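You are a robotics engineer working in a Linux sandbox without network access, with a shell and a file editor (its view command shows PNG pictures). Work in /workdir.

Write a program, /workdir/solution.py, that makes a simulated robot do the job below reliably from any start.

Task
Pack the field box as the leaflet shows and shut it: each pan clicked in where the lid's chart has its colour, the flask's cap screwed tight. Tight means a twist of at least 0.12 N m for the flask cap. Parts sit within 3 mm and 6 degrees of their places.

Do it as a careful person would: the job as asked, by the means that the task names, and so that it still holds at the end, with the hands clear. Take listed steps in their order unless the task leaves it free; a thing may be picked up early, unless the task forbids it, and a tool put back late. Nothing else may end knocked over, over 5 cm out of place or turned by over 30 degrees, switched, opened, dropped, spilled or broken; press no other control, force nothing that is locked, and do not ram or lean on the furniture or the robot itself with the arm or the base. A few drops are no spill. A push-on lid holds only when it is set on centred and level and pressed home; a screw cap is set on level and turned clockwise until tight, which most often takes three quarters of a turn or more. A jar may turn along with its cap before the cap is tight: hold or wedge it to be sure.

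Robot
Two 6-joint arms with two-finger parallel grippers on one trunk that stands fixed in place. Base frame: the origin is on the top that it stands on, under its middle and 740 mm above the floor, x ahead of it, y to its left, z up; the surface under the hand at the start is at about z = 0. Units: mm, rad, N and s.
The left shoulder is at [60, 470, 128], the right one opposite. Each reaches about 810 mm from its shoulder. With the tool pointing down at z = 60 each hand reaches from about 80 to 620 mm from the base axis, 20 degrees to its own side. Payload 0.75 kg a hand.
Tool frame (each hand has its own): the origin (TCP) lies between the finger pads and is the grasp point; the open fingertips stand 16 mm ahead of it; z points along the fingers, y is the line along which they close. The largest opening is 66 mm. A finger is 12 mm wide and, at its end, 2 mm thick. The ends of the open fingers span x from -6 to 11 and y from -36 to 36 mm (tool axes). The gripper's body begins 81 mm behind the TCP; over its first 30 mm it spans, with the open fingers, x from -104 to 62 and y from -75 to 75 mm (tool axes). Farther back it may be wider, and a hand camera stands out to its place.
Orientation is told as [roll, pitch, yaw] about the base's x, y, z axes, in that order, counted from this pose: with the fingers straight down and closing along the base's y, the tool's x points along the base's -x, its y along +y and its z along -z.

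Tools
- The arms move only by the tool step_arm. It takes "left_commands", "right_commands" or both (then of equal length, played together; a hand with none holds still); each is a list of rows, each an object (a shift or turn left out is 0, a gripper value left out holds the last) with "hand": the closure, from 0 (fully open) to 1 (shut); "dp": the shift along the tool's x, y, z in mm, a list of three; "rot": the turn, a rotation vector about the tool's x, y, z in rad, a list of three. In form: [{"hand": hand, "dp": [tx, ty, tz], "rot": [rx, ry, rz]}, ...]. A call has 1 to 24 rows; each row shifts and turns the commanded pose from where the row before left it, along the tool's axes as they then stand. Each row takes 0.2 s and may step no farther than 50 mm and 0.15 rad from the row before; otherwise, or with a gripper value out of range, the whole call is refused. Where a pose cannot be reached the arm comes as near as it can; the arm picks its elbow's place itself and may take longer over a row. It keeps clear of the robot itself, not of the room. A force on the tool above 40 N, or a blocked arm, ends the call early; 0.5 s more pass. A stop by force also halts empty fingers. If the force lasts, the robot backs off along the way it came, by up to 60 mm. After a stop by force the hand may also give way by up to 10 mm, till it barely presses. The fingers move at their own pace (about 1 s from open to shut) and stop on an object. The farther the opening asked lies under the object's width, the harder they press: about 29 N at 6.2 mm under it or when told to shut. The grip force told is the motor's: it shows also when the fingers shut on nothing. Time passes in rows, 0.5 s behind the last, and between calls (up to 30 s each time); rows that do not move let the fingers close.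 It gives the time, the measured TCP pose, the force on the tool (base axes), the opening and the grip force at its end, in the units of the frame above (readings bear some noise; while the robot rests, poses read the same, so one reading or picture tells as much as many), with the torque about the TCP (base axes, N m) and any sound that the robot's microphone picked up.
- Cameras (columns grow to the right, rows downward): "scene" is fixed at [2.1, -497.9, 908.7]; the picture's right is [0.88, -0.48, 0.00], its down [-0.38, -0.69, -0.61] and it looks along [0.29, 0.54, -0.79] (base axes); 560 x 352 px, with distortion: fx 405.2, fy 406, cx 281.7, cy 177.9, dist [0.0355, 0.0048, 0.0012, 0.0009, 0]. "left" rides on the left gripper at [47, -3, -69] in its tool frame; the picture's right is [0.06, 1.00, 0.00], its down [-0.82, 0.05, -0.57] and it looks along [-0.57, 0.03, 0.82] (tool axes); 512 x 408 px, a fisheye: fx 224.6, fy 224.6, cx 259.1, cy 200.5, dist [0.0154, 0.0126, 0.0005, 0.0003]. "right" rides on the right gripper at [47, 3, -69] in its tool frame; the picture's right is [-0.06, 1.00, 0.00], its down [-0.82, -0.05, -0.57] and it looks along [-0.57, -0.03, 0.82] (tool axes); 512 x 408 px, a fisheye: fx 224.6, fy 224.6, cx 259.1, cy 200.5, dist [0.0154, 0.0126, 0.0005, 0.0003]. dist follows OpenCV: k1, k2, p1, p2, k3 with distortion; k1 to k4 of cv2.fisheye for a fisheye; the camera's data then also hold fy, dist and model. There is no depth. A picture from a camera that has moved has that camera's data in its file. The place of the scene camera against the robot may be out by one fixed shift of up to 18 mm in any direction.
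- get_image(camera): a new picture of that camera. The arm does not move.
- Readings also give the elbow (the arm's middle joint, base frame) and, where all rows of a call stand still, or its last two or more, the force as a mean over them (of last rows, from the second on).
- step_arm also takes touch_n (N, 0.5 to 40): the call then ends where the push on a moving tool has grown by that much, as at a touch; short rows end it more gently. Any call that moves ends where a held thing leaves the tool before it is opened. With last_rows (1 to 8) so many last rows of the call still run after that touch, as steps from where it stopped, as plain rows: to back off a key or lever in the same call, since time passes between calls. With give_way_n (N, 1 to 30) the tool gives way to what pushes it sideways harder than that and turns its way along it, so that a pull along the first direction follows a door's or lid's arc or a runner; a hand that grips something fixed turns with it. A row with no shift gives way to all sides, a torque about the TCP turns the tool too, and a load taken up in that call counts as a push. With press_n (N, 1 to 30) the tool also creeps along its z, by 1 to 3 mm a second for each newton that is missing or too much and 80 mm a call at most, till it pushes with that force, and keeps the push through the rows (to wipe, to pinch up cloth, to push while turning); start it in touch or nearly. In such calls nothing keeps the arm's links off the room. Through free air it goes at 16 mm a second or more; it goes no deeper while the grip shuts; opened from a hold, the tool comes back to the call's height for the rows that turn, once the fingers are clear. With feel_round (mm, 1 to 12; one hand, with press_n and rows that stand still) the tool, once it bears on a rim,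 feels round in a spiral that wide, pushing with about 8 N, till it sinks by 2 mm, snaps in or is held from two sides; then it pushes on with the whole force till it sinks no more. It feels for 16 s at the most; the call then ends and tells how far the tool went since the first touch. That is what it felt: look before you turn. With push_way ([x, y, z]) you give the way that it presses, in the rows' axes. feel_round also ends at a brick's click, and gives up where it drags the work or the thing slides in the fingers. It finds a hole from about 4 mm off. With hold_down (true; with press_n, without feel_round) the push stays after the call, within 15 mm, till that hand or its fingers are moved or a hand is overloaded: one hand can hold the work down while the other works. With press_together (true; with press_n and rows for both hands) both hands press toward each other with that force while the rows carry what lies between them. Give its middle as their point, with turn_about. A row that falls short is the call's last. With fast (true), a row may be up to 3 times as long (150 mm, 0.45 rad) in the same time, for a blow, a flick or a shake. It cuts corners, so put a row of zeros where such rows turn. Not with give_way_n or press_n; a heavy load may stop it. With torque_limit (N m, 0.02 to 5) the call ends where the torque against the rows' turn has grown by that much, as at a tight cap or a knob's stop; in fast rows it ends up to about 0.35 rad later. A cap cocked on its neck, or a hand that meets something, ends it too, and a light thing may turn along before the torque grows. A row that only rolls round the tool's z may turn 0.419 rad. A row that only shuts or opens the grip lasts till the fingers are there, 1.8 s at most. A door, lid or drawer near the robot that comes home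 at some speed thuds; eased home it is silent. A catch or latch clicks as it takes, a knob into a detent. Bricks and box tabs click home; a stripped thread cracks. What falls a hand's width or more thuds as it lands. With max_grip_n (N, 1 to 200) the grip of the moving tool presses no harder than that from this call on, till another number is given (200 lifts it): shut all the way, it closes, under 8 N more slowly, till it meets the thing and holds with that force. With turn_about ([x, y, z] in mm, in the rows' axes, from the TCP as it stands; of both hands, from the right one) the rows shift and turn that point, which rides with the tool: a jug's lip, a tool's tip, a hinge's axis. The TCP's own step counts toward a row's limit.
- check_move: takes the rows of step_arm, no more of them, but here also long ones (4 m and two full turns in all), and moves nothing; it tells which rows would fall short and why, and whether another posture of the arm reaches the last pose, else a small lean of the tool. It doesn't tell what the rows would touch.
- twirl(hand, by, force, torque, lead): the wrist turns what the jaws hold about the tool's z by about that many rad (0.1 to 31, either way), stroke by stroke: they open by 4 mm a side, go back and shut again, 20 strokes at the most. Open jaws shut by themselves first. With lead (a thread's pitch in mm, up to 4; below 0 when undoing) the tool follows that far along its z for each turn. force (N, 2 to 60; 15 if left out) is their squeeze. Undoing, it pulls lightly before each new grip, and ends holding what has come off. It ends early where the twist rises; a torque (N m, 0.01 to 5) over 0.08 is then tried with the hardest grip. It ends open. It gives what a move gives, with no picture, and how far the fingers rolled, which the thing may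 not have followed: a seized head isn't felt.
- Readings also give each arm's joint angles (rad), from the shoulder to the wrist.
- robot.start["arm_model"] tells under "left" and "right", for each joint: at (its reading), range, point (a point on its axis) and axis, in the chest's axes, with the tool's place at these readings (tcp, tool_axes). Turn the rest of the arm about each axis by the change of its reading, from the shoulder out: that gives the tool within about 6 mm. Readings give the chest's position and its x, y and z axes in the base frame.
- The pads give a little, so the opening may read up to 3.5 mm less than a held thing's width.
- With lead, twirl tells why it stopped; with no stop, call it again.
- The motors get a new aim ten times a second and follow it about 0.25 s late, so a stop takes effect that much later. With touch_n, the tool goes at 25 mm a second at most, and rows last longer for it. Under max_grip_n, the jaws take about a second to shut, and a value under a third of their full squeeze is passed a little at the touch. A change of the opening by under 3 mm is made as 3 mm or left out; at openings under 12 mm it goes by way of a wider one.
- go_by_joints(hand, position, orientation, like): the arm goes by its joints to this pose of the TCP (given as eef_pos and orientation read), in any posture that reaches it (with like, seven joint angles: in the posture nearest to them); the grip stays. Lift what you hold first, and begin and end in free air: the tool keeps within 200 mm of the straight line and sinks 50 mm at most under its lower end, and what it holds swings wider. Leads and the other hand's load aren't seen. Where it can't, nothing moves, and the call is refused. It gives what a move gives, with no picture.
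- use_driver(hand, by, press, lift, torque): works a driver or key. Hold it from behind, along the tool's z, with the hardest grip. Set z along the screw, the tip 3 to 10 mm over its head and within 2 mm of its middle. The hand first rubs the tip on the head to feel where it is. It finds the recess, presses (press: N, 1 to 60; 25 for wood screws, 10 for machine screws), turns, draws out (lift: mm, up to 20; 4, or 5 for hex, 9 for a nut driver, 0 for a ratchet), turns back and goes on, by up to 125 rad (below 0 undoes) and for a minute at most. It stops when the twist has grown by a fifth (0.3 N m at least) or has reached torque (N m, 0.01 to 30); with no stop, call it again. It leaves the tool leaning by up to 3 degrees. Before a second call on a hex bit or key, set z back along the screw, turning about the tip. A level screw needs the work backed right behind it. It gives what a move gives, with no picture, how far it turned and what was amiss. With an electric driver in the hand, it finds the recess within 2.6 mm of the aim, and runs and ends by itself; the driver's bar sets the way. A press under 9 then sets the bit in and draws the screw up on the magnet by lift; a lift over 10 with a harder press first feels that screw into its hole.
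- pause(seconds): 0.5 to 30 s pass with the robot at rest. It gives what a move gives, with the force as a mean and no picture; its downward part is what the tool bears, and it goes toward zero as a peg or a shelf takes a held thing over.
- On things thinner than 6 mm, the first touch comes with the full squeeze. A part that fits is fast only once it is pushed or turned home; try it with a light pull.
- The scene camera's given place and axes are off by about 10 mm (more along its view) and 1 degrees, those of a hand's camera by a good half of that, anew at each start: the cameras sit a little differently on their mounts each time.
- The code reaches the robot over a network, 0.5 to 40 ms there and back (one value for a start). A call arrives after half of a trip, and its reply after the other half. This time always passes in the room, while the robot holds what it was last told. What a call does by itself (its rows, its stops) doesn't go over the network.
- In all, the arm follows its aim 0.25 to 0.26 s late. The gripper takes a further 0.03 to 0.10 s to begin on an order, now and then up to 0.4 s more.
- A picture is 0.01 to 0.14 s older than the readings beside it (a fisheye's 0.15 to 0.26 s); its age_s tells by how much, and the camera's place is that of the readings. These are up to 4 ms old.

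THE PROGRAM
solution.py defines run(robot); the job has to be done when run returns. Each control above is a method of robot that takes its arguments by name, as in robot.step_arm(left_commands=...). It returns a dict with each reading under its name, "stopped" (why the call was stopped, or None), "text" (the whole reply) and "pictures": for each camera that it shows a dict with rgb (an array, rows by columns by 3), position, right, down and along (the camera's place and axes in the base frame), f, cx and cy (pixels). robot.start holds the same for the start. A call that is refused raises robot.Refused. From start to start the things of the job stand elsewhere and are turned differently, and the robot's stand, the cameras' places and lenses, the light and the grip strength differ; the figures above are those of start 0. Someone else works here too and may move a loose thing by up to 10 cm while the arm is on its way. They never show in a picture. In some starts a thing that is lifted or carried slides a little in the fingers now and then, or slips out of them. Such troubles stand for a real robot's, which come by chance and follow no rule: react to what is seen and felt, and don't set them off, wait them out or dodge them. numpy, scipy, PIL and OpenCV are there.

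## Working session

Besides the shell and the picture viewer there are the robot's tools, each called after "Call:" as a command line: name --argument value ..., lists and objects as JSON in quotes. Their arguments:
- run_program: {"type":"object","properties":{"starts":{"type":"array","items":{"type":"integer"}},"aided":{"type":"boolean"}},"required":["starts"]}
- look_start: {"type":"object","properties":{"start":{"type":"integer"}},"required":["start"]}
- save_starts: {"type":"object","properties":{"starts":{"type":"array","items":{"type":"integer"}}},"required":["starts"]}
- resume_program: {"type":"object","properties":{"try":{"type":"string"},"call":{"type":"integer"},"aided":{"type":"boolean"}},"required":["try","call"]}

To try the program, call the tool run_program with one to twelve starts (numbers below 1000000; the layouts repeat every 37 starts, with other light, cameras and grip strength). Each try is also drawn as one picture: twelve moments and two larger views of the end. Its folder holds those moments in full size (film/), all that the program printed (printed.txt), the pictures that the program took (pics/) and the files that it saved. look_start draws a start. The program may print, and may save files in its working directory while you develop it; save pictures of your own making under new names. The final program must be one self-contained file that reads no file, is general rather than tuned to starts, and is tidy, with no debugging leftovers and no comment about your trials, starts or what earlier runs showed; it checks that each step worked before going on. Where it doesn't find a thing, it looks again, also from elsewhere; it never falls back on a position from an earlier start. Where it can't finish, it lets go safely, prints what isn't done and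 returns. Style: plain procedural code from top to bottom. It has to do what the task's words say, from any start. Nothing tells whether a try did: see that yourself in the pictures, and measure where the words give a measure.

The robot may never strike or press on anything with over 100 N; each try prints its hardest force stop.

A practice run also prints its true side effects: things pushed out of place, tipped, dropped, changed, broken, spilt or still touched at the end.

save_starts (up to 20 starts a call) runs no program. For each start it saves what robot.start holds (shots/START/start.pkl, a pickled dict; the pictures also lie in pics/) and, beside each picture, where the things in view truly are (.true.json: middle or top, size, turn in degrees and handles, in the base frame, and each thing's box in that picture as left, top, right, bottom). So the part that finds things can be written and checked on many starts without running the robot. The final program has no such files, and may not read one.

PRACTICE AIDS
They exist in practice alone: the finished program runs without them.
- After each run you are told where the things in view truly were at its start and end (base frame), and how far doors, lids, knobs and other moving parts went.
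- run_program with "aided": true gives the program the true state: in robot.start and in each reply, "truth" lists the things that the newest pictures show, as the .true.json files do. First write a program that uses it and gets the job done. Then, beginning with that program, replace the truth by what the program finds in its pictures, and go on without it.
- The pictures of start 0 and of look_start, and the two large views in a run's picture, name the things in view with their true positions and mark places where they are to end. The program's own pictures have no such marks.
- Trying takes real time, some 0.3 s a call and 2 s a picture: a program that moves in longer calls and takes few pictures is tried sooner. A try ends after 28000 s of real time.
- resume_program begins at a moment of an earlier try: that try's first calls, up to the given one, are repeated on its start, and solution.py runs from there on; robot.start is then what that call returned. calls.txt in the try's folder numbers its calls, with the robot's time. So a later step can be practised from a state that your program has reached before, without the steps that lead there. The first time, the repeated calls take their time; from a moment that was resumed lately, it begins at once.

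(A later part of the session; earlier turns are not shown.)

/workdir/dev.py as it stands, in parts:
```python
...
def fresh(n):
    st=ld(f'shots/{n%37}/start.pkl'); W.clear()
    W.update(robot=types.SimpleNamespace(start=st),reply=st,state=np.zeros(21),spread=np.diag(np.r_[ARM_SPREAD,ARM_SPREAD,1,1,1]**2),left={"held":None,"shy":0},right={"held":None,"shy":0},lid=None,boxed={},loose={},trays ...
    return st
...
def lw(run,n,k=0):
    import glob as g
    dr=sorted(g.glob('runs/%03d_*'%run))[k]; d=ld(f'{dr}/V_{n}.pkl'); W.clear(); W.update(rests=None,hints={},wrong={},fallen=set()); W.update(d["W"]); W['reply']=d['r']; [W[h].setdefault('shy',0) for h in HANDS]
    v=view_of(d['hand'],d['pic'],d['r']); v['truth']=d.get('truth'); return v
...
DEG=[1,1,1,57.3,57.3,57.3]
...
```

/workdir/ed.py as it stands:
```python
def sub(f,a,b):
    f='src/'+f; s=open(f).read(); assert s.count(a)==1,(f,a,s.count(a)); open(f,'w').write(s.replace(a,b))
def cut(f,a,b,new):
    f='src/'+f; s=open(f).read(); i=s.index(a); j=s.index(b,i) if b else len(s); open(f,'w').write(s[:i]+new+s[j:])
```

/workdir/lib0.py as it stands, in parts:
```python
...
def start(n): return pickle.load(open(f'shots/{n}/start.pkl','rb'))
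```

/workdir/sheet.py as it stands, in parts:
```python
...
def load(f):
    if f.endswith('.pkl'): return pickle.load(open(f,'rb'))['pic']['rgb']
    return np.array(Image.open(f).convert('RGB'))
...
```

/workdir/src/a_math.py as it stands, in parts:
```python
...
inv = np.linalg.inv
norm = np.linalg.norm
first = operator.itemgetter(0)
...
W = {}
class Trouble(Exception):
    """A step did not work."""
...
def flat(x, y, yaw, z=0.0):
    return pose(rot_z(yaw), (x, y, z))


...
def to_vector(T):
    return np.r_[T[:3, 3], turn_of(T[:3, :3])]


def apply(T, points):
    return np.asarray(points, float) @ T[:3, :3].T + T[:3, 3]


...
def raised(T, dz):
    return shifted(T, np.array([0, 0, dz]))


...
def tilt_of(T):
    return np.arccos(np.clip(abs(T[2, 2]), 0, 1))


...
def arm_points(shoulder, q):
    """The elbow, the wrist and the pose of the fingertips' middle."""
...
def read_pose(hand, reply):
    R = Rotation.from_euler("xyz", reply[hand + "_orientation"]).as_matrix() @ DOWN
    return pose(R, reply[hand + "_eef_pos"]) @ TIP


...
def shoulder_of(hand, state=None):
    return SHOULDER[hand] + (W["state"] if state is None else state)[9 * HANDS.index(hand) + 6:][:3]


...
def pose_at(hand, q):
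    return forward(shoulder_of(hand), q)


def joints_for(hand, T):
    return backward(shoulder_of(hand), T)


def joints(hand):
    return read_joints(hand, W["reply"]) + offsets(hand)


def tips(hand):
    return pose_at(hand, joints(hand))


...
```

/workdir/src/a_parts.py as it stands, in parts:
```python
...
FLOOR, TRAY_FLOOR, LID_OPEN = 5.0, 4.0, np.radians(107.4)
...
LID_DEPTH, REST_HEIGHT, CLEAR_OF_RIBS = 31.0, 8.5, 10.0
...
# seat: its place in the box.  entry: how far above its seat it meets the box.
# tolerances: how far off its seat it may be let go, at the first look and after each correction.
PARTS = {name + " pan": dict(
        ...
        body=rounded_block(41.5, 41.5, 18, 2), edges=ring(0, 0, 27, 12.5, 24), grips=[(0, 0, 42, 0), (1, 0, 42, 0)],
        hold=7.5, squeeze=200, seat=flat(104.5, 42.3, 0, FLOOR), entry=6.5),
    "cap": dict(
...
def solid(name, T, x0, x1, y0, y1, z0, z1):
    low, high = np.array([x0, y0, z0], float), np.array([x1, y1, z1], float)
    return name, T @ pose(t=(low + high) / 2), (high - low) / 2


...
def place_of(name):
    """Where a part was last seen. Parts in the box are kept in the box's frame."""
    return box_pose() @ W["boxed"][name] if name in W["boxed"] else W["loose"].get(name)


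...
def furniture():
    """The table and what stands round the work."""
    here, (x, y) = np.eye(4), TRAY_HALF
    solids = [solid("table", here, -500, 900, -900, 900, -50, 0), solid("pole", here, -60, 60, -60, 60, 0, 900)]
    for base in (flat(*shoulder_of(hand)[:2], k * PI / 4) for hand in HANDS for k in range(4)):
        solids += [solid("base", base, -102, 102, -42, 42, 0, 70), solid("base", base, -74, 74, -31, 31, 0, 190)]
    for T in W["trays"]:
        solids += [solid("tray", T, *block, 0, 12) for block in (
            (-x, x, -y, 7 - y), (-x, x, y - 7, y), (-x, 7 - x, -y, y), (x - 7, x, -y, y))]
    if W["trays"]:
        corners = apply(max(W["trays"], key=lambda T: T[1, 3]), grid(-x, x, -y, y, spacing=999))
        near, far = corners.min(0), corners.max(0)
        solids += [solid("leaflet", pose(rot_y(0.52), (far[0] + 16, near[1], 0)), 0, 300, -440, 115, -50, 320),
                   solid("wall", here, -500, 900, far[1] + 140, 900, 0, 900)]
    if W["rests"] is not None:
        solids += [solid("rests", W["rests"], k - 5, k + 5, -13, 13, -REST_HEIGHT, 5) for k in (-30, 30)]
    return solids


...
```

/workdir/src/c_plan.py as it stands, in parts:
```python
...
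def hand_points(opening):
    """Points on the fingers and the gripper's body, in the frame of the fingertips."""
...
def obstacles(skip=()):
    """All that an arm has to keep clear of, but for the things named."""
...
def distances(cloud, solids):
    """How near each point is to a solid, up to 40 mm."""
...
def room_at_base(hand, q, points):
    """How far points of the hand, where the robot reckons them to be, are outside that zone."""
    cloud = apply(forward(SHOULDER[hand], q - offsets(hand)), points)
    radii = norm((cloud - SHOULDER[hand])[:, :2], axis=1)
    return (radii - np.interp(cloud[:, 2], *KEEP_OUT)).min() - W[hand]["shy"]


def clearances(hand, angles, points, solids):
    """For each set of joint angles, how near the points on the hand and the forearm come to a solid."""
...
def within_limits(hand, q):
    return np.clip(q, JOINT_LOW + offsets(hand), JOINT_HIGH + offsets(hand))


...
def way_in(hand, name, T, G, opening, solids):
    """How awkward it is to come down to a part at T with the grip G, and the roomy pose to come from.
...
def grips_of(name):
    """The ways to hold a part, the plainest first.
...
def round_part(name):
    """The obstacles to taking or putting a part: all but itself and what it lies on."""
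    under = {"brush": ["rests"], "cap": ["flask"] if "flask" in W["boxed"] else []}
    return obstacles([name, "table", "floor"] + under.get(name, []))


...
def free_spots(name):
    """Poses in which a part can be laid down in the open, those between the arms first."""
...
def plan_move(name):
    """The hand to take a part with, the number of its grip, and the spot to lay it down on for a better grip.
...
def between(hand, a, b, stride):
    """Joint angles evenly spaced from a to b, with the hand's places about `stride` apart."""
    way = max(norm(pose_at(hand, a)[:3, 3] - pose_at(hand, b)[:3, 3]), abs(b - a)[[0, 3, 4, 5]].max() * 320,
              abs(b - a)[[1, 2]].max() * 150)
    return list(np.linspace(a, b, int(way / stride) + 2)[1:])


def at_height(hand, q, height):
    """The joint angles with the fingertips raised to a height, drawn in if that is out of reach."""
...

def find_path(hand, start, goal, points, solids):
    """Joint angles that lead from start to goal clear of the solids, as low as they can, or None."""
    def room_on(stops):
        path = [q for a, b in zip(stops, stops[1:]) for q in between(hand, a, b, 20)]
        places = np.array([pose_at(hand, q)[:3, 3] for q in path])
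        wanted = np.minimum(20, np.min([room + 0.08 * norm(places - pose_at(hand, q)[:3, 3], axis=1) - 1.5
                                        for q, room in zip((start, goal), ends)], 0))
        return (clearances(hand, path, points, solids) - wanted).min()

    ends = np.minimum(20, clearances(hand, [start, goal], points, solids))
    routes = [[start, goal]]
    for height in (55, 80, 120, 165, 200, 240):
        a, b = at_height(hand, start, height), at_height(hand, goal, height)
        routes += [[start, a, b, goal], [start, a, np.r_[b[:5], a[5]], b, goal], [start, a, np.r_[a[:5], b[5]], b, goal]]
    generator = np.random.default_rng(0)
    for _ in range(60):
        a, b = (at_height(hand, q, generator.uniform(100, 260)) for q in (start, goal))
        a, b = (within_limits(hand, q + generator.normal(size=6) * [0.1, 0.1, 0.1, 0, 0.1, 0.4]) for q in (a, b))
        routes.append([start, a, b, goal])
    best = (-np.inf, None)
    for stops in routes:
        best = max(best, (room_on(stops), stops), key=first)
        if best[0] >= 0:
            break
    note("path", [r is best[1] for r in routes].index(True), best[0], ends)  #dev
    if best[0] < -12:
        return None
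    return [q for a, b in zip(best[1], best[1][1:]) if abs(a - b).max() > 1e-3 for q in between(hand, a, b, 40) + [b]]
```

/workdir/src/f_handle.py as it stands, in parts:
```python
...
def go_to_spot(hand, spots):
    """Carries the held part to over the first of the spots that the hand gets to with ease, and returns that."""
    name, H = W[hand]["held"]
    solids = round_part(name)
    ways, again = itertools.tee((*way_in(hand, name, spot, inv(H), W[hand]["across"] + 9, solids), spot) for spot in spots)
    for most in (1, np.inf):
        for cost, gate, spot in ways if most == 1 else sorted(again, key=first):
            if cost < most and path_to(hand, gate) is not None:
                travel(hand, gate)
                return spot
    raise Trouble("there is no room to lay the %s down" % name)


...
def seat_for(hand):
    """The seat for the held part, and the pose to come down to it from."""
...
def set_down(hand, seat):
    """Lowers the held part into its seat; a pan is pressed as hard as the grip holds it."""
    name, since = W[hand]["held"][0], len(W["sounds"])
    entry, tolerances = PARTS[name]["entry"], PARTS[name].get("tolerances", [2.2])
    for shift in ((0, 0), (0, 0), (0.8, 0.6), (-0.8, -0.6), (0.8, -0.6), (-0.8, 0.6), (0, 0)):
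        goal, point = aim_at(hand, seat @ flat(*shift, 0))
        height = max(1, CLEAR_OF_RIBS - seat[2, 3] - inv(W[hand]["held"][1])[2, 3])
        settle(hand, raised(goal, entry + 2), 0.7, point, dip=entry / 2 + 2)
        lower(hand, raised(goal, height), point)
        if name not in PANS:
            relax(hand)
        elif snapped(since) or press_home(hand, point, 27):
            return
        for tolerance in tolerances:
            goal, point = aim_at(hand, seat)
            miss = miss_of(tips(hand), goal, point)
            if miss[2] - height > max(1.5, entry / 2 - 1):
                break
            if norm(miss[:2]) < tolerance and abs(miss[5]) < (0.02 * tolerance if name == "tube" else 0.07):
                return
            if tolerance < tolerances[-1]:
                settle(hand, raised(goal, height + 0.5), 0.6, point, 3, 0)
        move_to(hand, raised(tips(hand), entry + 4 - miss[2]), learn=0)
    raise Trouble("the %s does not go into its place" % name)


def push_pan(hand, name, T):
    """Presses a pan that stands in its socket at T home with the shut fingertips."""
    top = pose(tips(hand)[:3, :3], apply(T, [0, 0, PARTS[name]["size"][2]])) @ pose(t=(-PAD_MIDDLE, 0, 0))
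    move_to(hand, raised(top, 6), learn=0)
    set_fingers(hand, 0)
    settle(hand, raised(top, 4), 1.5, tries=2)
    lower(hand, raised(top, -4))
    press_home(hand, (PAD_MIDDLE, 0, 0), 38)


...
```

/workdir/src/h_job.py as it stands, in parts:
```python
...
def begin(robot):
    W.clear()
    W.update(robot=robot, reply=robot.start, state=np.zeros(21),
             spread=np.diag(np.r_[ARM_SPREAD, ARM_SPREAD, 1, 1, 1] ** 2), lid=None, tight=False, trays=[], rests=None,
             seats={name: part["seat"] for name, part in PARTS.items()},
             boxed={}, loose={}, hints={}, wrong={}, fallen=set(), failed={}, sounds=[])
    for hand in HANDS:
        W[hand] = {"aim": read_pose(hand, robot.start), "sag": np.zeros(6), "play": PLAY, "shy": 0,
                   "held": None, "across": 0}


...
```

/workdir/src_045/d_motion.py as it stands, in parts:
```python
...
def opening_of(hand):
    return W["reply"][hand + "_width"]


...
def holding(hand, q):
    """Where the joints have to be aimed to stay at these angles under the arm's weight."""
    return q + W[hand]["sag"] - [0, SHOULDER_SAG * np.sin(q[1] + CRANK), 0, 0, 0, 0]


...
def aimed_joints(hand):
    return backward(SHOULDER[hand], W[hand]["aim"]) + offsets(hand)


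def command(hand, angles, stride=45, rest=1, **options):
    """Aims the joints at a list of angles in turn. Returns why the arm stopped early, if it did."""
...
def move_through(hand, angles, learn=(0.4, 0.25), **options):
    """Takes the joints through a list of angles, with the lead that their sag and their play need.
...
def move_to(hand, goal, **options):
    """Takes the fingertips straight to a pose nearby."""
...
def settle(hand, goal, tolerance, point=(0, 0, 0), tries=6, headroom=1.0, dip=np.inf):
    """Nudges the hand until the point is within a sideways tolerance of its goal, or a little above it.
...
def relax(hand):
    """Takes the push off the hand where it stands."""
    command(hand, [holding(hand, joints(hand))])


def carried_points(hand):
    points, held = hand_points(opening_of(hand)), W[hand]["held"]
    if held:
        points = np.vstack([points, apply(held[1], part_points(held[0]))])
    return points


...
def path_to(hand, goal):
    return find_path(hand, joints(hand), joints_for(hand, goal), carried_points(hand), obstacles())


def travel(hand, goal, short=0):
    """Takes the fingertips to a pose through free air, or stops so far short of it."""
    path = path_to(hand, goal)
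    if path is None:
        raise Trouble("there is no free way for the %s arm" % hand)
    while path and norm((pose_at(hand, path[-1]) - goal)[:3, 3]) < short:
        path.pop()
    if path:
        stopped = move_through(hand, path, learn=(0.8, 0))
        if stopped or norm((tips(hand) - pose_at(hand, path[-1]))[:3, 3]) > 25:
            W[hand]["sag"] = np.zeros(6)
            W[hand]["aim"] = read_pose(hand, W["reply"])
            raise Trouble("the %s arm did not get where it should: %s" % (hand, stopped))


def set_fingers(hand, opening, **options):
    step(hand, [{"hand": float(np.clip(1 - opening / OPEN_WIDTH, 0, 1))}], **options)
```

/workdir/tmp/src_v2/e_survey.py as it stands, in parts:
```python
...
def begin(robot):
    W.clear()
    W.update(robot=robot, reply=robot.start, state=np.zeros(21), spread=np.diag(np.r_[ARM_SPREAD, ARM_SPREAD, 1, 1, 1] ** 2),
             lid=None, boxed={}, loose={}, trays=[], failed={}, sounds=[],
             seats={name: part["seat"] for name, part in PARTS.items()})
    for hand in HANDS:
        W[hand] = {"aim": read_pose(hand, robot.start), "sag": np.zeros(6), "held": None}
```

```bash
cd /workdir && grep -E " look " runs/046_start5/log.txt | awk '$1>480 && $1<600' && cat > tmp/t.py <<'E'
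exec(open('dev.py').read())
import re
n=[int(l.split()[2]) for l in open('runs/046_start5/log.txt') if ' look ' in l and 486<float(l.split()[0])<487][0]
v=lw(46,n,3)
W['failed']={}
name='black pan'; hand='left'
print(to_vector(W['loose'][name])*DEG, W['state'][18:])
h,i,spot=plan_move(name); g=grips_of(name)[i]
gate=way_in(h,name,place_of(name),g['start'],41,round_part(name))[1]
a,b=joints(h),joints_for(h,gate)
print(np.degrees(a),np.degrees(b),gate[:3,3])
pts=hand_points(44); S=obstacles()
for H in (120,165,200,240):
  A,B=at_height(h,a,H),at_height(h,b,H)
  print(H,np.degrees(A),np.degrees(B))
  for s,e in ((a,A),(A,B),(B,b)):
    out=[]
    for q in between(h,s,e,40):
        r={}
        for nm in set(x[0] for x in S): 
            elbow,wrist,T=arm_points(shoulder_of(h),q)
            r[nm]=distances(apply(T,pts),[x for x in S if x[0]==nm]).min()
            r['arm-'+nm]=distances(np.linspace(elbow, wrist, 12) - [0, 0, 28],[x for x in S if x[0]==nm]).min()
        r['zone']=room_at_base(h,q,pts)
        k=min(r,key=r.get); out.append('%s%.0f'%(k,r[k]))
    print('   ',' '.join(out))
E
python3 tmp/t.py
```

```text
 486.4 look 61 left [218.61  24.49  59.87]
 535.9 look 62 left [127.7  232.33  52.43]
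 575.4 look 63 left [ 90.89 180.65  52.97]
 590.0 look 64 left [ 93.16 178.6   51.52]
[122.13 230.39  -0.23   0.     0.    61.43] [233.72  34.54   6.07]
plan black pan 7.4530143448281 7.4530143448281 ('left', 6) [ 0.    3.29  6.17  2.03 -2.03  0.36] None
[-70.09  26.6   81.62  -0.67  72.14 -57.99] [-91.98 -25.06 150.54  24.33  47.92 101.19] [119.24 261.96  47.94]
120 [-70.09  23.81  74.34  -0.65  82.21 -58.11] [-91.98 -33.42 140.53  19.72  64.99 109.43]
    vermilion pan40 vermilion pan40
    vermilion pan40 vermilion pan40 vermilion pan40 vermilion pan40 vermilion pan40 pole34 pole29 pole26 pole25 lid37 pole26 pole4 pole-4 lid-2 lid1 lid3 lid-3 lid-5 lid-5 lid-4 lid2 lid9 arm-wall6 arm-wall-6
    arm-wall8 arm-wall22 lid22
165 [-70.09  23.11  66.81  -0.64  90.43 -58.2 ] [-91.98 -35.62 133.02  18.54  74.17 112.82]
    vermilion pan40 vermilion pan40 vermilion pan40
    vermilion pan40 vermilion pan40 vermilion pan40 vermilion pan40 vermilion pan40 pole33 pole29 pole25 pole25 vermilion pan40 pole25 pole3 pole-4 pole1 pole18 lid39 vermilion pan40 lid38 lid36 arm-wall32 arm-wall20 arm-wall7 arm-wall-5 arm-wall-17
    arm-wall-4 arm-wall9 arm-wall23 lid22
200 [-70.09  23.63  59.29  -0.64  97.43 -58.28] [-91.98 -36.13 126.61  18.05  80.74 115.05]
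    vermilion pan40 vermilion pan40 vermilion pan40 vermilion pan40
    vermilion pan40 vermilion pan40 vermilion pan40 vermilion pan40 vermilion pan40 pole36 pole28 pole26 pole22 pole34 pole35 pole13 pole-7 pole-1 pole5 pole25 vermilion pan40 vermilion pan40 vermilion pan40 vermilion pan40 arm-wall28 arm-wall16 arm-wall4 arm-wall-8 arm-wall-20
    arm-wall-9 arm-wall2 arm-wall13 lid23 lid22
240 [-70.09  25.88  47.85  -0.67 106.62 -58.39] [-91.98 -35.68 118.69  17.82  87.84 117.36]
    vermilion pan40 vermilion pan40 vermilion pan40 vermilion pan40 vermilion pan40
    vermilion pan40 vermilion pan40 vermilion pan40 vermilion pan40 vermilion pan40 pole36 pole28 pole26 pole21 pole33 pole35 pole14 pole-6 pole-1 pole4 pole24 vermilion pan40 vermilion pan40 vermilion pan40 vermilion pan40 arm-wall32 arm-wall19 arm-wall7 arm-wall-5 arm-wall-17
    arm-wall-9 arm-wall0 arm-wall9 lid16 lid21 lid22
```

```bash
cd /workdir && cat > tmp/e.py <<'E'
from ed import *
cut('c_plan.py','def find_path',None,'''def find_path(hand, start, goal, points, solids):
    """Joint angles that lead from start to goal clear of the solids, as low as they can, or None.

    Plain routes are tried first. If none is clear, the best one is bent out of the way.
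    """
    def lacks_on(stops):
        path = [q for a, b in zip(stops, stops[1:]) for q in between(hand, a, b, 20)]
        places = np.array([pose_at(hand, q)[:3, 3] for q in path])
        wanted = np.min([room + 0.08 * norm(places - pose_at(hand, q)[:3, 3], axis=1) - 1.5
                         for q, room in zip((start, goal), ends)], 0)
        return np.maximum(0, np.minimum(20, wanted) - clearances(hand, path, points, solids))

    def routes():
        yield [start, goal]
        for height in (55, 80, 120, 165, 200, 240):
            a, b = at_height(hand, start, height), at_height(hand, goal, height)
            for middle in ((a + b) / 2, np.r_[b[:5], a[5]], np.r_[a[:5], b[5]]):
                yield [start, a, middle, b, goal]
        generator = np.random.default_rng(len(W["sounds"]) + len(W["failed"]))
        for _ in range(150 if len(best) > 2 else 0):
            bends = generator.normal(size=(3, 6)) * [0.1, 0.1, 0.15, 0.1, 0.15, 0.4] * (generator.random((3, 1)) < 0.6)
            yield [start, *(within_limits(hand, q) for q in best[1:4] + bends * min(1, 0.3 + lacks.max() / 20)), goal]

    ends = np.minimum(20, clearances(hand, [start, goal], points, solids))
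    best, lacks = None, np.full(1, np.inf)
    for count, stops in enumerate(routes()):
        other = lacks_on(stops)
        if norm(other, 4) < norm(lacks, 4):
            best, lacks = stops, other
        if lacks.max() <= 0.04 * max(0, count - 18):
            break
    note("path", count, lacks.max(), ends)  #dev
    if lacks.max() > 12:
        return None
    return [q for a, b in zip(best, best[1:]) if abs(a - b).max() > 1e-3 for q in between(hand, a, b, 40) + [b]]
''')
E
cp src/c_plan.py tmp/c_plan_old.py; python3 tmp/e.py; cat > tmp/t.py <<'E'
exec(open('dev.py').read())
src=open('tmp/c_plan_old.py').read(); exec(src[src.index('def find_path'):].replace('def find_path','def old_path'))
L=[]
def note(*a): L.append(a)
def both(h,a,b,pts):
    S=obstacles(); t=time.time(); old_path(h,a,b,pts,S); t1=time.time(); p=find_path(h,a,b,pts,S); t2=time.time()
    print('old %d %.1f (%.1fs)  new %d %.1f (%.1fs)'%(L[-2][1],-L[-2][2],t1-t,L[-1][1],L[-1][2],t2-t1), None if p is None else (len(p), round(max(pose_at(h,q)[2,3] for q in p)), round(max(np.degrees(tilt_of(pose_at(h,q))) for q in p))),flush=True)
v=lw(46,61,3)
W['failed']={}
name='black pan'; h='left'
for i in (6,43,25,0,1):
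    g=grips_of(name)[i]
    gate=way_in(h,name,place_of(name),g['start'],41,round_part(name))[1]
    if gate is not None: both(h,joints(h),joints_for(h,gate),hand_points(44))
v=lw(46,62,3)
g=grips_of(name)[43]; del W['loose'][name]; W[h]['held']=(name,inv(g['G'])); W[h]['across']=32
both(h,joints(h),joints_for(h,seat_for(h)[1]),carried_points(h))
for spot in itertools.islice(free_spots(name),0,60,6):
    gate=way_in(h,name,spot,g['G'],41,round_part(name))[1]
    if gate is not None: both(h,joints(h),joints_for(h,gate),carried_points(h))
E
python3 tmp/t.py
```

```text
old 27 14.9 (6.0s)  new 71 1.9 (8.7s) (44, 360, 39)
old 56 10.4 (4.5s)  new 65 1.9 (3.0s) (25, 275, 37)
old 50 11.5 (3.2s)  new 67 1.9 (3.0s) (26, 290, 30)
old 37 15.6 (3.8s)  new 52 0.4 (2.3s) (32, 251, 48)
old 37 21.0 (5.6s)  new 168 12.1 (19.2s) None
old 54 33.8 (3.1s)  new 88 1.7 (5.8s) (45, 353, 50)
old 54 33.8 (3.3s)  new 88 1.7 (5.9s) (45, 353, 50)
old 65 27.0 (3.0s)  new 67 1.4 (3.8s) (41, 483, 66)
old 37 15.6 (4.8s)  new 126 1.9 (9.9s) (38, 274, 47)
old 62 23.5 (3.3s)  new 46 1.1 (2.2s) (33, 341, 49)
```

```bash
cd /workdir && cat > tmp/e.py <<'E'
from ed import *
cut('c_plan.py','def find_path',None,'''def find_path(hand, start, goal, points, solids):
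    """Joint angles that lead from start to goal clear of the solids, as low as they can, or None.

    Plain routes are tried first. If none is clear, the best of them is bent out of the way.
    """
    def path_of(stops, stride):
        return [q for a, b in zip(stops, stops[1:]) if abs(a - b).max() > 1e-3 for q in between(hand, a, b, stride) + [b]]

    def lacks_on(stops):
        path = path_of(stops, 20) or [goal]
        places = np.array([pose_at(hand, q)[:3, 3] for q in path])
        wanted = np.min([room + 0.08 * norm(places - pose_at(hand, q)[:3, 3], axis=1) - 1.5
                         for q, room in zip((start, goal), ends)], 0)
        return np.maximum(0, np.minimum(20, wanted) - clearances(hand, path, points, solids))

    def routes():
        for height in (55, 80, 120, 165, 200, 240):
            a, b = at_height(hand, start, height), at_height(hand, goal, height)
            for middle in ((a + b) / 2, np.r_[b[:5], a[5]], np.r_[a[:5], b[5]]):
                yield [start, a, middle, b, goal]
        for _ in range(200):
            bends = W["chance"].normal(size=(3, 6)) * [0.1, 0.1, 0.15, 0.1, 0.15, 0.4] * (W["chance"].random((3, 1)) < 0.6)
            yield [start, *(within_limits(hand, q) for q in best[1:4] + bends * min(1, 0.3 + lacks.max() / 20)), goal]

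    ends = np.minimum(20, clearances(hand, [start, goal], points, solids))
    if not lacks_on([start, goal]).any():
        return path_of([start, goal], 40)
    best, lacks = None, np.full(1, np.inf)
    for count, stops in enumerate(routes()):
        other = lacks_on(stops)
        if norm(other, 4) < norm(lacks, 4):
            best, lacks = stops, other
        if lacks.max() <= 0.04 * max(0, count - 17):
            break
    note("path", count, lacks.max(), ends)  #dev
    return path_of(best, 40) if lacks.max() < 12 else None
''')
sub('h_job.py','failed={}, sounds=[])','failed={}, sounds=[],\n             chance=np.random.default_rng(0))')
cut('d_motion.py','def travel','def set_fingers','''def follow(hand, path):
    if path:
        stopped = move_through(hand, path, learn=(0.8, 0))
        if stopped or norm((tips(hand) - pose_at(hand, path[-1]))[:3, 3]) > 25:
            W[hand]["sag"] = np.zeros(6)
            W[hand]["aim"] = read_pose(hand, W["reply"])
            raise Trouble("the %s arm did not get where it should" % hand)


def travel(hand, goal, short=0):
    """Takes the fingertips to a pose through free air, or stops so far short of it."""
    path = path_to(hand, goal)
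    if path is None:
        raise Trouble("there is no free way for the %s arm" % hand)
    while path and norm((pose_at(hand, path[-1]) - goal)[:3, 3]) < short:
        path.pop()
    follow(hand, path)


''')
sub('f_handle.py','''            if cost < most and path_to(hand, gate) is not None:
                travel(hand, gate)
                return spot
''','''            path = path_to(hand, gate) if cost < most else None
            if path is not None:
                follow(hand, path)
                return spot
''')
sub('d_motion.py','''    command(hand, [holding(hand, joints(hand))])
''','''    middle, play = holding(hand, joints(hand)), 0.6 * W[hand]["play"]
    command(hand, [np.clip(aimed_joints(hand), middle - play, middle + play)])
''')
sub('f_handle.py','''CLEAR_OF_RIBS - seat[2, 3]''','''PARTS[name].get("clear", CLEAR_OF_RIBS) - seat[2, 3]''')
sub('a_parts.py','hold=7.5, squeeze=200, seat=flat(104.5, 42.3, 0, FLOOR), entry=6.5),','hold=9.0, squeeze=200, seat=flat(104.5, 42.3, 0, FLOOR), entry=6.5, clear=13.0),')
sub('a_parts.py','''# tolerances: how far off''','''# clear: the height above which the fingertips miss the ribs round its seat.
# tolerances: how far off''')
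sub('f_handle.py','''    move_to(hand, raised(top, 6), learn=0)
    set_fingers(hand, 0)
    settle(hand, raised(top, 4), 1.5, tries=2)
''','''    move_to(hand, raised(top, 7), learn=0)
    settle(hand, raised(top, 5), 2, tries=4)
    set_fingers(hand, 0)
    if opening_of(hand) > 5:
        raise Trouble("the fingers did not shut over the %s" % name)
    settle(hand, raised(top, 4), 1.5, tries=2)
''')
E
python3 tmp/e.py; sed -i 's/sounds=\[\],seats/sounds=[],chance=np.random.default_rng(0),seats/; s/W.update(rests=None,hints={},wrong={},fallen=set());/W.update(rests=None,hints={},wrong={},fallen=set(),chance=np.random.default_rng(0));/' dev.py; python3 tmp/t.py; sh lg.sh 46 780 1005 full 3 | grep -E "plan|path|look" | head -40
```

```text
old 27 14.9 (5.3s)  new 126 4.3 (14.1s) (57, 297, 47)
old 56 10.4 (3.1s)  new 22 0.0 (1.0s) (33, 268, 37)
old 50 11.5 (2.8s)  new 78 2.4 (3.6s) (24, 188, 30)
old 37 15.6 (3.0s)  new 68 0.0 (3.3s) (32, 244, 40)
old 37 21.0 (4.6s)  new 79 0.9 (6.2s) (41, 579, 86)
old 54 33.8 (3.4s)  new 59 1.2 (4.0s) (48, 560, 67)
old 54 33.8 (3.3s)  new 72 2.1 (4.3s) (37, 226, 39)
old 65 27.0 (4.1s)  new 63 0.0 (4.1s) (45, 412, 54)
old 37 15.6 (5.3s)  new 90 2.9 (9.1s) (53, 265, 68)
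old 62 23.5 (3.7s)  new 46 0.0 (2.5s) (40, 433, 52)
 793.1 path 0 2.74 [20. 20.]
 798.4 look 98 right [ 243.92 -181.74 65.84]
 806.8 path 22 0.66 [20. 18.59]
 806.8 path 22 0.66 [20. 18.59]
 821.9 look 99 right [ 121.16 -119.6 48.73]
 832.4 plan brush 17.39 17.39 ('left', 29) [-53.29 0. 4.07 -3.09 0. 0.55] None
 832.4 path 0 4.71 [20. 20.]
 860.2 path 76 1.22 [20. 18.41]
 872.9 look 100 left [ 125.81 -170.38 44.67]
 872.9 plan brush 18.17 inf ('right', 15) [-53.45 0. 1.59 3.13 -0. 0.27] [ 120. -120. 0.]
 872.9 path 28 4.07 [18.55 20. ]
 911.3 path 0 13.63 [20. 20.]
 916.5 look 101 right [ 153.66 -170.84 46.39]
 923.1 path 0 1.50 [20. 19.8]
 923.1 path 0 1.50 [20. 19.8]
 926.0 look 102 right [ 188.42 -155.38 47.51]
 935.5 plan brush 10.17 10.27 ('right', 28) [-46.71 0. 4.07 0. 2.79 0. ] [120. 210. 0.]
 958.0 path 4 1.50 [20. 18.93]
 966.8 look 103 right [ 154.62 -152.9 50.97]
 974.8 path 21 0.56 [16.96 20. ]
 974.8 path 21 0.56 [16.96 20. ]
 985.0 look 104 right [115.91 159.45 49.6 ]
1002.2 plan brush 0.21 0.21 ('left', 1) [-3.5 0. 1.5 3.14 -0. 0. ] None
1002.2 path 7 7.77 [20. 20.]
```

```bash
cd /workdir && cat > tmp/e.py <<'E'
from ed import *
sub('c_plan.py','''        if norm(other, 4) < norm(lacks, 4):
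''','''        if norm(other, 4) + 0.06 * len(other) < norm(lacks, 4) + 0.06 * len(lacks):
''')
sub('c_plan.py','''        if lacks.max() <= 0.04 * max(0, count - 17):
''','''        if lacks.max() < max(0.3, 0.04 * count - 0.6):
''')
E
python3 tmp/e.py; python3 tmp/t.py; sh mk.sh
```

```text
old 27 14.9 (8.3s)  new 173 6.3 (26.1s) (55, 217, 21)
old 56 10.4 (4.1s)  new 83 0.9 (7.1s) (26, 207, 38)
old 50 11.5 (3.9s)  new 22 0.0 (1.3s) (23, 262, 30)
old 37 15.6 (3.5s)  new 84 2.7 (6.8s) (20, 195, 37)
old 37 21.0 (8.0s)  new 81 1.4 (8.6s) (39, 556, 90)
old 54 33.8 (4.2s)  new 157 5.5 (13.5s) (38, 489, 54)
old 54 33.8 (4.0s)  new 217 22.5 (18.4s) None
old 65 27.0 (3.5s)  new 217 17.4 (16.7s) None
old 37 15.6 (4.8s)  new 71 1.8 (5.8s) (41, 278, 43)
old 62 23.5 (3.1s)  new 32 0.0 (1.6s) (32, 346, 49)
```

```bash
cd /workdir && cat > tmp/t.py <<'E'
exec(open('dev.py').read())
src=open('src/c_plan.py').read(); src=src[src.index('def find_path'):].replace('0.06 *',sys.argv[1]+' *'); exec(src)
L=[]
def note(*a): L.append(a)
def both(h,a,b,pts):
    S=obstacles(); out=[]
    for seed in range(3):
        W['chance']=np.random.default_rng(seed); p=find_path(h,a,b,pts,S)
        out.append('%3d %4.1f %s'%(L[-1][1],L[-1][2], None if p is None else (len(p), round(max(pose_at(h,q)[2,3] for q in p)), round(max(np.degrees(tilt_of(pose_at(h,q))) for q in p)))))
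    print(sys.argv[1],' | '.join(out),flush=True)
v=lw(46,61,3)
W['failed']={}
name='black pan'; h='left'
for i in (6,43):
    g=grips_of(name)[i]
    gate=way_in(h,name,place_of(name),g['start'],41,round_part(name))[1]
    if gate is not None: both(h,joints(h),joints_for(h,gate),hand_points(44))
v=lw(46,62,3)
g=grips_of(name)[43]; del W['loose'][name]; W[h]['held']=(name,inv(g['G'])); W[h]['across']=32
both(h,joints(h),joints_for(h,seat_for(h)[1]),carried_points(h))
for spot in itertools.islice(free_spots(name),0,60,6):
    gate=way_in(h,name,spot,g['G'],41,round_part(name))[1]
    if gate is not None: both(h,joints(h),joints_for(h,gate),carried_points(h))
E
python3 tmp/t.py 0.0 > tmp/a.txt & python3 tmp/t.py 0.02 > tmp/b.txt; wait; cat tmp/a.txt tmp/b.txt
```

```text
0.0 124  4.3 (57, 297, 47) | 116  2.2 (49, 180, 45) | 178  5.7 (49, 207, 28)
0.0  69  1.9 (41, 326, 42) |  72  2.3 (29, 284, 37) |  59  0.7 (39, 209, 37)
0.0  68  0.0 (32, 244, 40) |  65  1.2 (31, 273, 55) |  49  0.0 (38, 509, 67)
0.0  76  1.2 (43, 253, 39) | 217 12.7 None | 149  4.5 (49, 368, 58)
0.0 101  1.2 (63, 562, 79) | 119  1.4 (39, 262, 75) |  82  2.7 (49, 401, 44)
0.0 101  1.2 (64, 562, 79) | 119  1.4 (39, 262, 75) |  82  2.7 (49, 401, 44)
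0.0  76  1.4 (51, 397, 56) | 124  1.8 (75, 341, 60) |  51  0.0 (55, 425, 59)
0.0 145  1.6 (55, 804, 89) | 186  4.0 (83, 305, 50) | 108  2.6 (44, 492, 73)
0.0  44  0.0 (44, 461, 62) |  92  1.6 (49, 345, 43) |  44  1.1 (38, 380, 62)
0.02 105  3.6 (46, 289, 64) | 116  2.2 (49, 180, 45) | 199  0.5 (45, 160, 25)
0.02 102  3.5 (25, 234, 38) |  72  2.3 (28, 318, 37) |  59  0.7 (23, 242, 37)
0.02  71  2.2 (24, 252, 43) |  65  1.2 (31, 273, 55) |  49  0.0 (38, 509, 67)
0.02  76  1.2 (42, 253, 40) | 174  5.6 (49, 322, 62) | 152  3.5 (42, 219, 50)
0.02 101  2.6 (46, 283, 47) | 167  6.1 (44, 344, 63) | 109  3.7 (32, 341, 53)
0.02 101  2.6 (45, 283, 47) | 167  6.1 (44, 344, 63) | 109  3.7 (32, 341, 53)
0.02  76  1.4 (37, 376, 48) | 121  2.7 (57, 470, 37) |  51  1.2 (53, 425, 62)
0.02 107  0.0 (54, 753, 89) | 174  6.0 (42, 202, 37) | 108  2.1 (47, 524, 78)
0.02  44  0.0 (44, 461, 62) |  72  0.2 (31, 257, 46) |  44  1.1 (38, 380, 62)
```

```bash
cd /workdir && sed -i 's/0.06 \* len(other) < norm(lacks, 4) + 0.06 \* len(lacks)/0.02 * len(other) < norm(lacks, 4) + 0.02 * len(lacks)/' src/c_plan.py && cat > tmp/e.py <<'E'
from ed import *
sub('a_parts.py','''solid("pole", here, -60, 60, -60, 60, 0, 900)]''','''solid("pole", here, -60, 60, -60, 60, 0, 900),
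              solid("headroom", here, -500, 900, -900, 900, 660, 1200)]''')
E
python3 tmp/e.py; python3 - <<'E'
import pickle
print([round(max(pickle.load(open(f'/workdir/shots/{n}/start.pkl','rb'))[h+'_eef_pos'][2] for h in('left','right'))) for n in range(37)])
E
sed -i 's/0.06 \*/0.02 */' tmp/t.py; python3 tmp/t.py 0.02; sh mk.sh
```

```text
[295, 306, 277, 234, 327, 292, 239, 258, 293, 278, 304, 298, 301, 295, 284, 299, 247, 254, 267, 238, 292, 243, 322, 254, 339, 308, 318, 286, 241, 304, 266, 232, 311, 244, 239, 308, 300]
0.02 105  3.6 (46, 289, 64) | 116  2.2 (49, 180, 45) | 199  0.5 (45, 160, 25)
0.02 102  3.5 (25, 234, 38) |  72  2.3 (28, 318, 37) |  59  0.7 (23, 242, 37)
0.02  71  2.2 (24, 252, 43) |  65  1.2 (31, 273, 55) |  47  0.0 (42, 446, 60)
0.02  76  1.2 (42, 253, 40) | 174  5.6 (49, 322, 62) | 152  3.5 (42, 219, 50)
0.02 101  2.6 (46, 283, 47) | 179  6.5 (39, 238, 74) | 109  3.7 (32, 341, 53)
0.02 101  2.6 (45, 283, 47) | 179  6.5 (38, 210, 74) | 109  3.7 (32, 341, 53)
0.02  76  1.4 (37, 376, 48) | 128  1.8 (41, 380, 38) |  51  1.2 (53, 425, 62)
0.02 101  2.1 (54, 508, 82) | 174  6.0 (42, 202, 37) |  96  2.5 (49, 530, 77)
0.02  44  0.0 (44, 461, 62) |  72  0.2 (31, 257, 46) |  44  1.1 (38, 380, 62)
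```

Call:
run_program --starts '[16,19,20,21,22]' --aided true

```text
start 16: the program ran to its end; ended at 999 s after 724 calls; force stops 0; side effects: none; picture: runs/047_start16/film.png
truly, at the start (base frame, mm): field box middle [280.0, 47.0, 16.0], turned 178.0 degrees; white gouache tube middle [434.0, 277.0, 12.0], turned -87.0 degrees; water flask middle [357.0, -130.0, 18.0], turned -74.0 degrees; pocket sponge middle [399.0, -274.0, 15.0], turned -69.0 degrees; pink eraser middle [434.0, 332.0, 12.0], turned 0.0 degrees; pocket brush middle [215.0, -249.0, 18.0], turned -74.0 degrees; mixing insert middle [287.0, -228.0, 10.0], turned -74.0 degrees; lemon pan middle [156.0, 292.0, 7.0], turned -164.0 degrees; tangerine pan middle [350.0, 332.0, 11.0], turned -86.0 degrees; vermilion pan middle [255.0, 358.0, 11.0], turned 87.0 degrees; opera pan middle [434.0, 388.0, 11.0], turned -96.0 degrees; mauve pan middle [350.0, 444.0, 11.0], turned -84.0 degrees; azure pan middle [350.0, 276.0, 11.0], turned -89.0 degrees; lagoon pan middle [266.0, 444.0, 11.0], turned -94.0 degrees; leaf green pan middle [350.0, 388.0, 11.0], turned -82.0 degrees; earth brown pan middle [434.0, 444.0, 11.0], turned -87.0 degrees
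truly, at the end (base frame, mm): field box middle [286.0, 47.0, 16.0], turned 177.0 degrees; white gouache tube middle [229.0, 22.0, 13.0], turned 177.0 degrees; water flask middle [180.0, 10.0, 19.0], turned -4.0 degrees; pocket sponge middle [183.0, 63.0, 16.0], turned -2.0 degrees; pink eraser middle [204.0, 105.0, 13.0], turned -3.0 degrees; pocket brush middle [334.0, 97.0, 15.0], turned 177.0 degrees; mixing insert middle [332.0, 30.0, 24.0], turned -3.0 degrees; vermilion pan middle [330.0, 5.0, 12.0], turned -3.0 degrees; opera pan middle [303.0, 6.0, 12.0], turned 177.0 degrees; mauve pan middle [276.0, 7.0, 12.0], turned 178.0 degrees; azure pan middle [387.0, 52.0, 12.0], turned 178.0 degrees; lagoon pan middle [360.0, 53.0, 12.0], turned 177.0 degrees; leaf green pan middle [333.0, 55.0, 12.0], turned 178.0 degrees; earth brown pan middle [306.0, 56.0, 12.0], turned 178.0 degrees; lamp black pan middle [279.0, 57.0, 12.0], turned 177.0 degrees; flask cap middle [180.0, 10.0, 29.0], turned -39.0 degrees
The box is packed and shut.

start 19: the program ran to its end; ended at 919 s after 681 calls; force stops 0; side effects: none; picture: runs/047_start19/film.png
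truly, at the start (base frame, mm): field box middle [235.0, 19.0, 16.0], turned -95.0 degrees; white gouache tube middle [395.0, 231.0, 12.0], turned -87.0 degrees; water flask middle [360.0, -196.0, 18.0], turned -93.0 degrees; pocket sponge middle [353.0, -346.0, 15.0], turned -88.0 degrees; pink eraser middle [396.0, 286.0, 12.0], turned 0.0 degrees; pocket brush middle [187.0, -263.0, 18.0], turned -93.0 degrees; mixing insert middle [262.0, -266.0, 10.0], turned -93.0 degrees; lemon pan middle [136.0, 339.0, 7.0], turned -136.0 degrees; tangerine pan middle [312.0, 287.0, 11.0], turned -86.0 degrees; vermilion pan middle [123.0, 276.0, 7.0], turned 106.0 degrees; opera pan middle [396.0, 342.0, 11.0], turned -96.0 degrees; mauve pan middle [313.0, 399.0, 11.0], turned -84.0 degrees; azure pan middle [311.0, 231.0, 11.0], turned -89.0 degrees; lagoon pan middle [229.0, 399.0, 11.0], turned -94.0 degrees; leaf green pan middle [312.0, 343.0, 11.0], turned -82.0 degrees; earth brown pan middle [397.0, 398.0, 11.0], turned -87.0 degrees
truly, at the end (base frame, mm): field box middle [237.0, 16.0, 16.0], turned -95.0 degrees; white gouache tube middle [258.0, -41.0, 13.0], turned -96.0 degrees; water flask middle [270.0, -91.0, 19.0], turned 174.0 degrees; pocket sponge middle [216.0, -87.0, 16.0], turned -95.0 degrees; pink eraser middle [176.0, -63.0, 13.0], turned -95.0 degrees; pocket brush middle [189.0, 66.0, 16.0], turned -95.0 degrees; mixing insert middle [255.0, 61.0, 24.0], turned -95.0 degrees; vermilion pan middle [281.0, 59.0, 12.0], turned 86.0 degrees; mauve pan middle [276.0, 5.0, 12.0], turned -95.0 degrees; azure pan middle [235.0, 117.0, 12.0], turned -94.0 degrees; lagoon pan middle [233.0, 90.0, 12.0], turned -94.0 degrees; leaf green pan middle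 [231.0, 63.0, 12.0], turned -95.0 degrees; earth brown pan middle [229.0, 36.0, 12.0], turned -94.0 degrees; lamp black pan middle [226.0, 9.0, 12.0], turned 86.0 degrees; flask cap middle [270.0, -91.0, 29.0], turned -64.0 degrees; paint pan tray middle [312.0, 315.0, 7.0], turned -90.0 degrees
The box is packed and shut.

start 20: the program ran to its end; ended at 900 s after 633 calls; force stops 0; side effects: none; picture: runs/047_start20/film.png
truly, at the start (base frame, mm): field box middle [270.0, 84.0, 16.0], turned -92.0 degrees; white gouache tube middle [434.0, 277.0, 12.0], turned -87.0 degrees; water flask middle [431.0, -139.0, 18.0], turned -91.0 degrees; pocket sponge middle [427.0, -289.0, 15.0], turned -86.0 degrees; pink eraser middle [434.0, 332.0, 12.0], turned 0.0 degrees; pocket brush middle [259.0, -210.0, 18.0], turned -91.0 degrees; mixing insert middle [334.0, -212.0, 10.0], turned -91.0 degrees; lemon pan middle [266.0, 276.0, 11.0], turned -98.0 degrees; tangerine pan middle [350.0, 332.0, 11.0], turned -86.0 degrees; vermilion pan middle [242.0, 392.0, 11.0], turned 148.0 degrees; opera pan middle [434.0, 388.0, 11.0], turned -96.0 degrees; mauve pan middle [350.0, 444.0, 11.0], turned -84.0 degrees; azure pan middle [350.0, 276.0, 11.0], turned -89.0 degrees; lagoon pan middle [266.0, 444.0, 11.0], turned -94.0 degrees; leaf green pan middle [350.0, 388.0, 11.0], turned -82.0 degrees; earth brown pan middle [434.0, 444.0, 11.0], turned -87.0 degrees
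truly, at the end (base frame, mm): field box middle [273.0, 86.0, 16.0], turned -91.0 degrees; white gouache tube middle [299.0, 28.0, 13.0], turned -91.0 degrees; water flask middle [314.0, -18.0, 19.0], turned -92.0 degrees; pocket sponge middle [260.0, -17.0, 16.0], turned -90.0 degrees; pink eraser middle [217.0, 3.0, 13.0], turned -91.0 degrees; pocket brush middle [222.0, 129.0, 16.0], turned -91.0 degrees; mixing insert middle [289.0, 132.0, 24.0], turned -90.0 degrees; lemon pan middle [314.0, 186.0, 12.0], turned -91.0 degrees; tangerine pan middle [313.0, 159.0, 12.0], turned -91.0 degrees; vermilion pan middle [313.0, 132.0, 12.0], turned 90.0 degrees; opera pan middle [313.0, 105.0, 12.0], turned -91.0 degrees; mauve pan middle [313.0, 78.0, 12.0], turned -91.0 degrees; azure pan middle [264.0, 186.0, 12.0], turned -90.0 degrees; lagoon pan middle [263.0, 159.0, 12.0], turned -91.0 degrees; leaf green pan middle [263.0, 132.0, 12.0], turned -90.0 degrees; earth brown pan middle [263.0, 105.0, 12.0], turned -91.0 degrees
The box is packed and shut.

start 21: the program ran to its end; ended at 921 s after 697 calls; force stops 0; side effects: none; picture: runs/047_start21/film.png
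truly, at the start (base frame, mm): field box middle [296.0, 25.0, 16.0], turned -85.0 degrees; white gouache tube middle [434.0, 227.0, 12.0], turned -87.0 degrees; water flask middle [415.0, -193.0, 18.0], turned -86.0 degrees; pocket sponge middle [426.0, -342.0, 15.0], turned -81.0 degrees; pink eraser middle [434.0, 282.0, 12.0], turned 0.0 degrees; pocket brush middle [250.0, -281.0, 18.0], turned -86.0 degrees; mixing insert middle [326.0, -275.0, 10.0], turned -86.0 degrees; lemon pan middle [168.0, 226.0, 7.0], turned 179.0 degrees; tangerine pan middle [350.0, 282.0, 11.0], turned -86.0 degrees; vermilion pan middle [264.0, 217.0, 11.0], turned -62.0 degrees; opera pan middle [434.0, 338.0, 11.0], turned -96.0 degrees; mauve pan middle [350.0, 394.0, 11.0], turned -84.0 degrees; azure pan middle [350.0, 226.0, 11.0], turned -89.0 degrees; lagoon pan middle [266.0, 394.0, 11.0], turned -94.0 degrees; leaf green pan middle [350.0, 338.0, 11.0], turned -82.0 degrees; earth brown pan middle [434.0, 394.0, 11.0], turned -87.0 degrees
truly, at the end (base frame, mm): field box middle [298.0, 21.0, 16.0], turned -85.0 degrees; white gouache tube middle [330.0, -32.0, 13.0], turned -85.0 degrees; water flask middle [350.0, -78.0, 19.0], turned -86.0 degrees; pocket sponge middle [296.0, -83.0, 16.0], turned -85.0 degrees; pink eraser middle [252.0, -70.0, 13.0], turned -85.0 degrees; pocket brush middle [242.0, 61.0, 15.0], turned -85.0 degrees; mixing insert middle [309.0, 69.0, 24.0], turned -85.0 degrees; lemon pan middle [329.0, 124.0, 12.0], turned -84.0 degrees; tangerine pan middle [331.0, 98.0, 12.0], turned -84.0 degrees; vermilion pan middle [334.0, 71.0, 12.0], turned -85.0 degrees; opera pan middle [336.0, 44.0, 12.0], turned -84.0 degrees; mauve pan middle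 [339.0, 17.0, 12.0], turned -85.0 degrees; azure pan middle [279.0, 120.0, 12.0], turned -85.0 degrees; lagoon pan middle [281.0, 93.0, 12.0], turned -84.0 degrees; leaf green pan middle [284.0, 66.0, 12.0], turned -85.0 degrees; earth brown pan middle [287.0, 39.0, 12.0], turned -84.0 degrees
leaf green pan: the fingers did not close on the leaf green pan as they should
The box is packed and shut.

start 22: the program ran to its end; ended at 929 s after 692 calls; force stops 0; side effects: none; picture: runs/047_start22/film.png
truly, at the start (base frame, mm): field box middle [301.0, 65.0, 16.0], turned -99.0 degrees; white gouache tube middle [431.0, 275.0, 12.0], turned -89.0 degrees; water flask middle [428.0, -145.0, 18.0], turned -89.0 degrees; pocket sponge middle [432.0, -295.0, 15.0], turned -84.0 degrees; pink eraser middle [433.0, 331.0, 12.0], turned -2.0 degrees; pocket brush middle [259.0, -225.0, 18.0], turned -89.0 degrees; mixing insert middle [335.0, -223.0, 10.0], turned -89.0 degrees; lemon pan middle [288.0, 360.0, 11.0], turned 173.0 degrees; tangerine pan middle [349.0, 334.0, 11.0], turned -88.0 degrees; vermilion pan middle [182.0, 357.0, 7.0], turned 8.0 degrees; opera pan middle [435.0, 386.0, 11.0], turned -98.0 degrees; mauve pan middle [353.0, 445.0, 11.0], turned -86.0 degrees; azure pan middle [347.0, 278.0, 11.0], turned -91.0 degrees; lagoon pan middle [269.0, 448.0, 11.0], turned -96.0 degrees; leaf green pan middle [351.0, 389.0, 11.0], turned -84.0 degrees; earth brown pan middle [437.0, 442.0, 11.0], turned -89.0 degrees
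truly, at the end (base frame, mm): field box middle [303.0, 66.0, 16.0], turned -98.0 degrees; white gouache tube middle [321.0, 8.0, 13.0], turned -98.0 degrees; water flask middle [330.0, -42.0, 19.0], turned 171.0 degrees; pocket sponge middle [276.0, -36.0, 16.0], turned -98.0 degrees; pink eraser middle [237.0, -10.0, 13.0], turned -98.0 degrees; pocket brush middle [257.0, 116.0, 15.0], turned -98.0 degrees; mixing insert middle [323.0, 110.0, 24.0], turned -98.0 degrees; lemon pan middle [356.0, 160.0, 12.0], turned 82.0 degrees; tangerine pan middle [352.0, 133.0, 12.0], turned -98.0 degrees; vermilion pan middle [348.0, 106.0, 12.0], turned -98.0 degrees; opera pan middle [345.0, 80.0, 12.0], turned -98.0 degrees; mauve pan middle [341.0, 53.0, 12.0], turned -98.0 degrees; azure pan middle [306.0, 167.0, 12.0], turned -98.0 degrees; lagoon pan middle [303.0, 140.0, 12.0], turned -98.0 degrees; leaf green pan middle [299.0, 113.0, 12.0], turned -98.0 degrees; earth brown pan middle [295.0, 86.0, 12.0], turned -98.0 degrees
The box is packed and shut.
```

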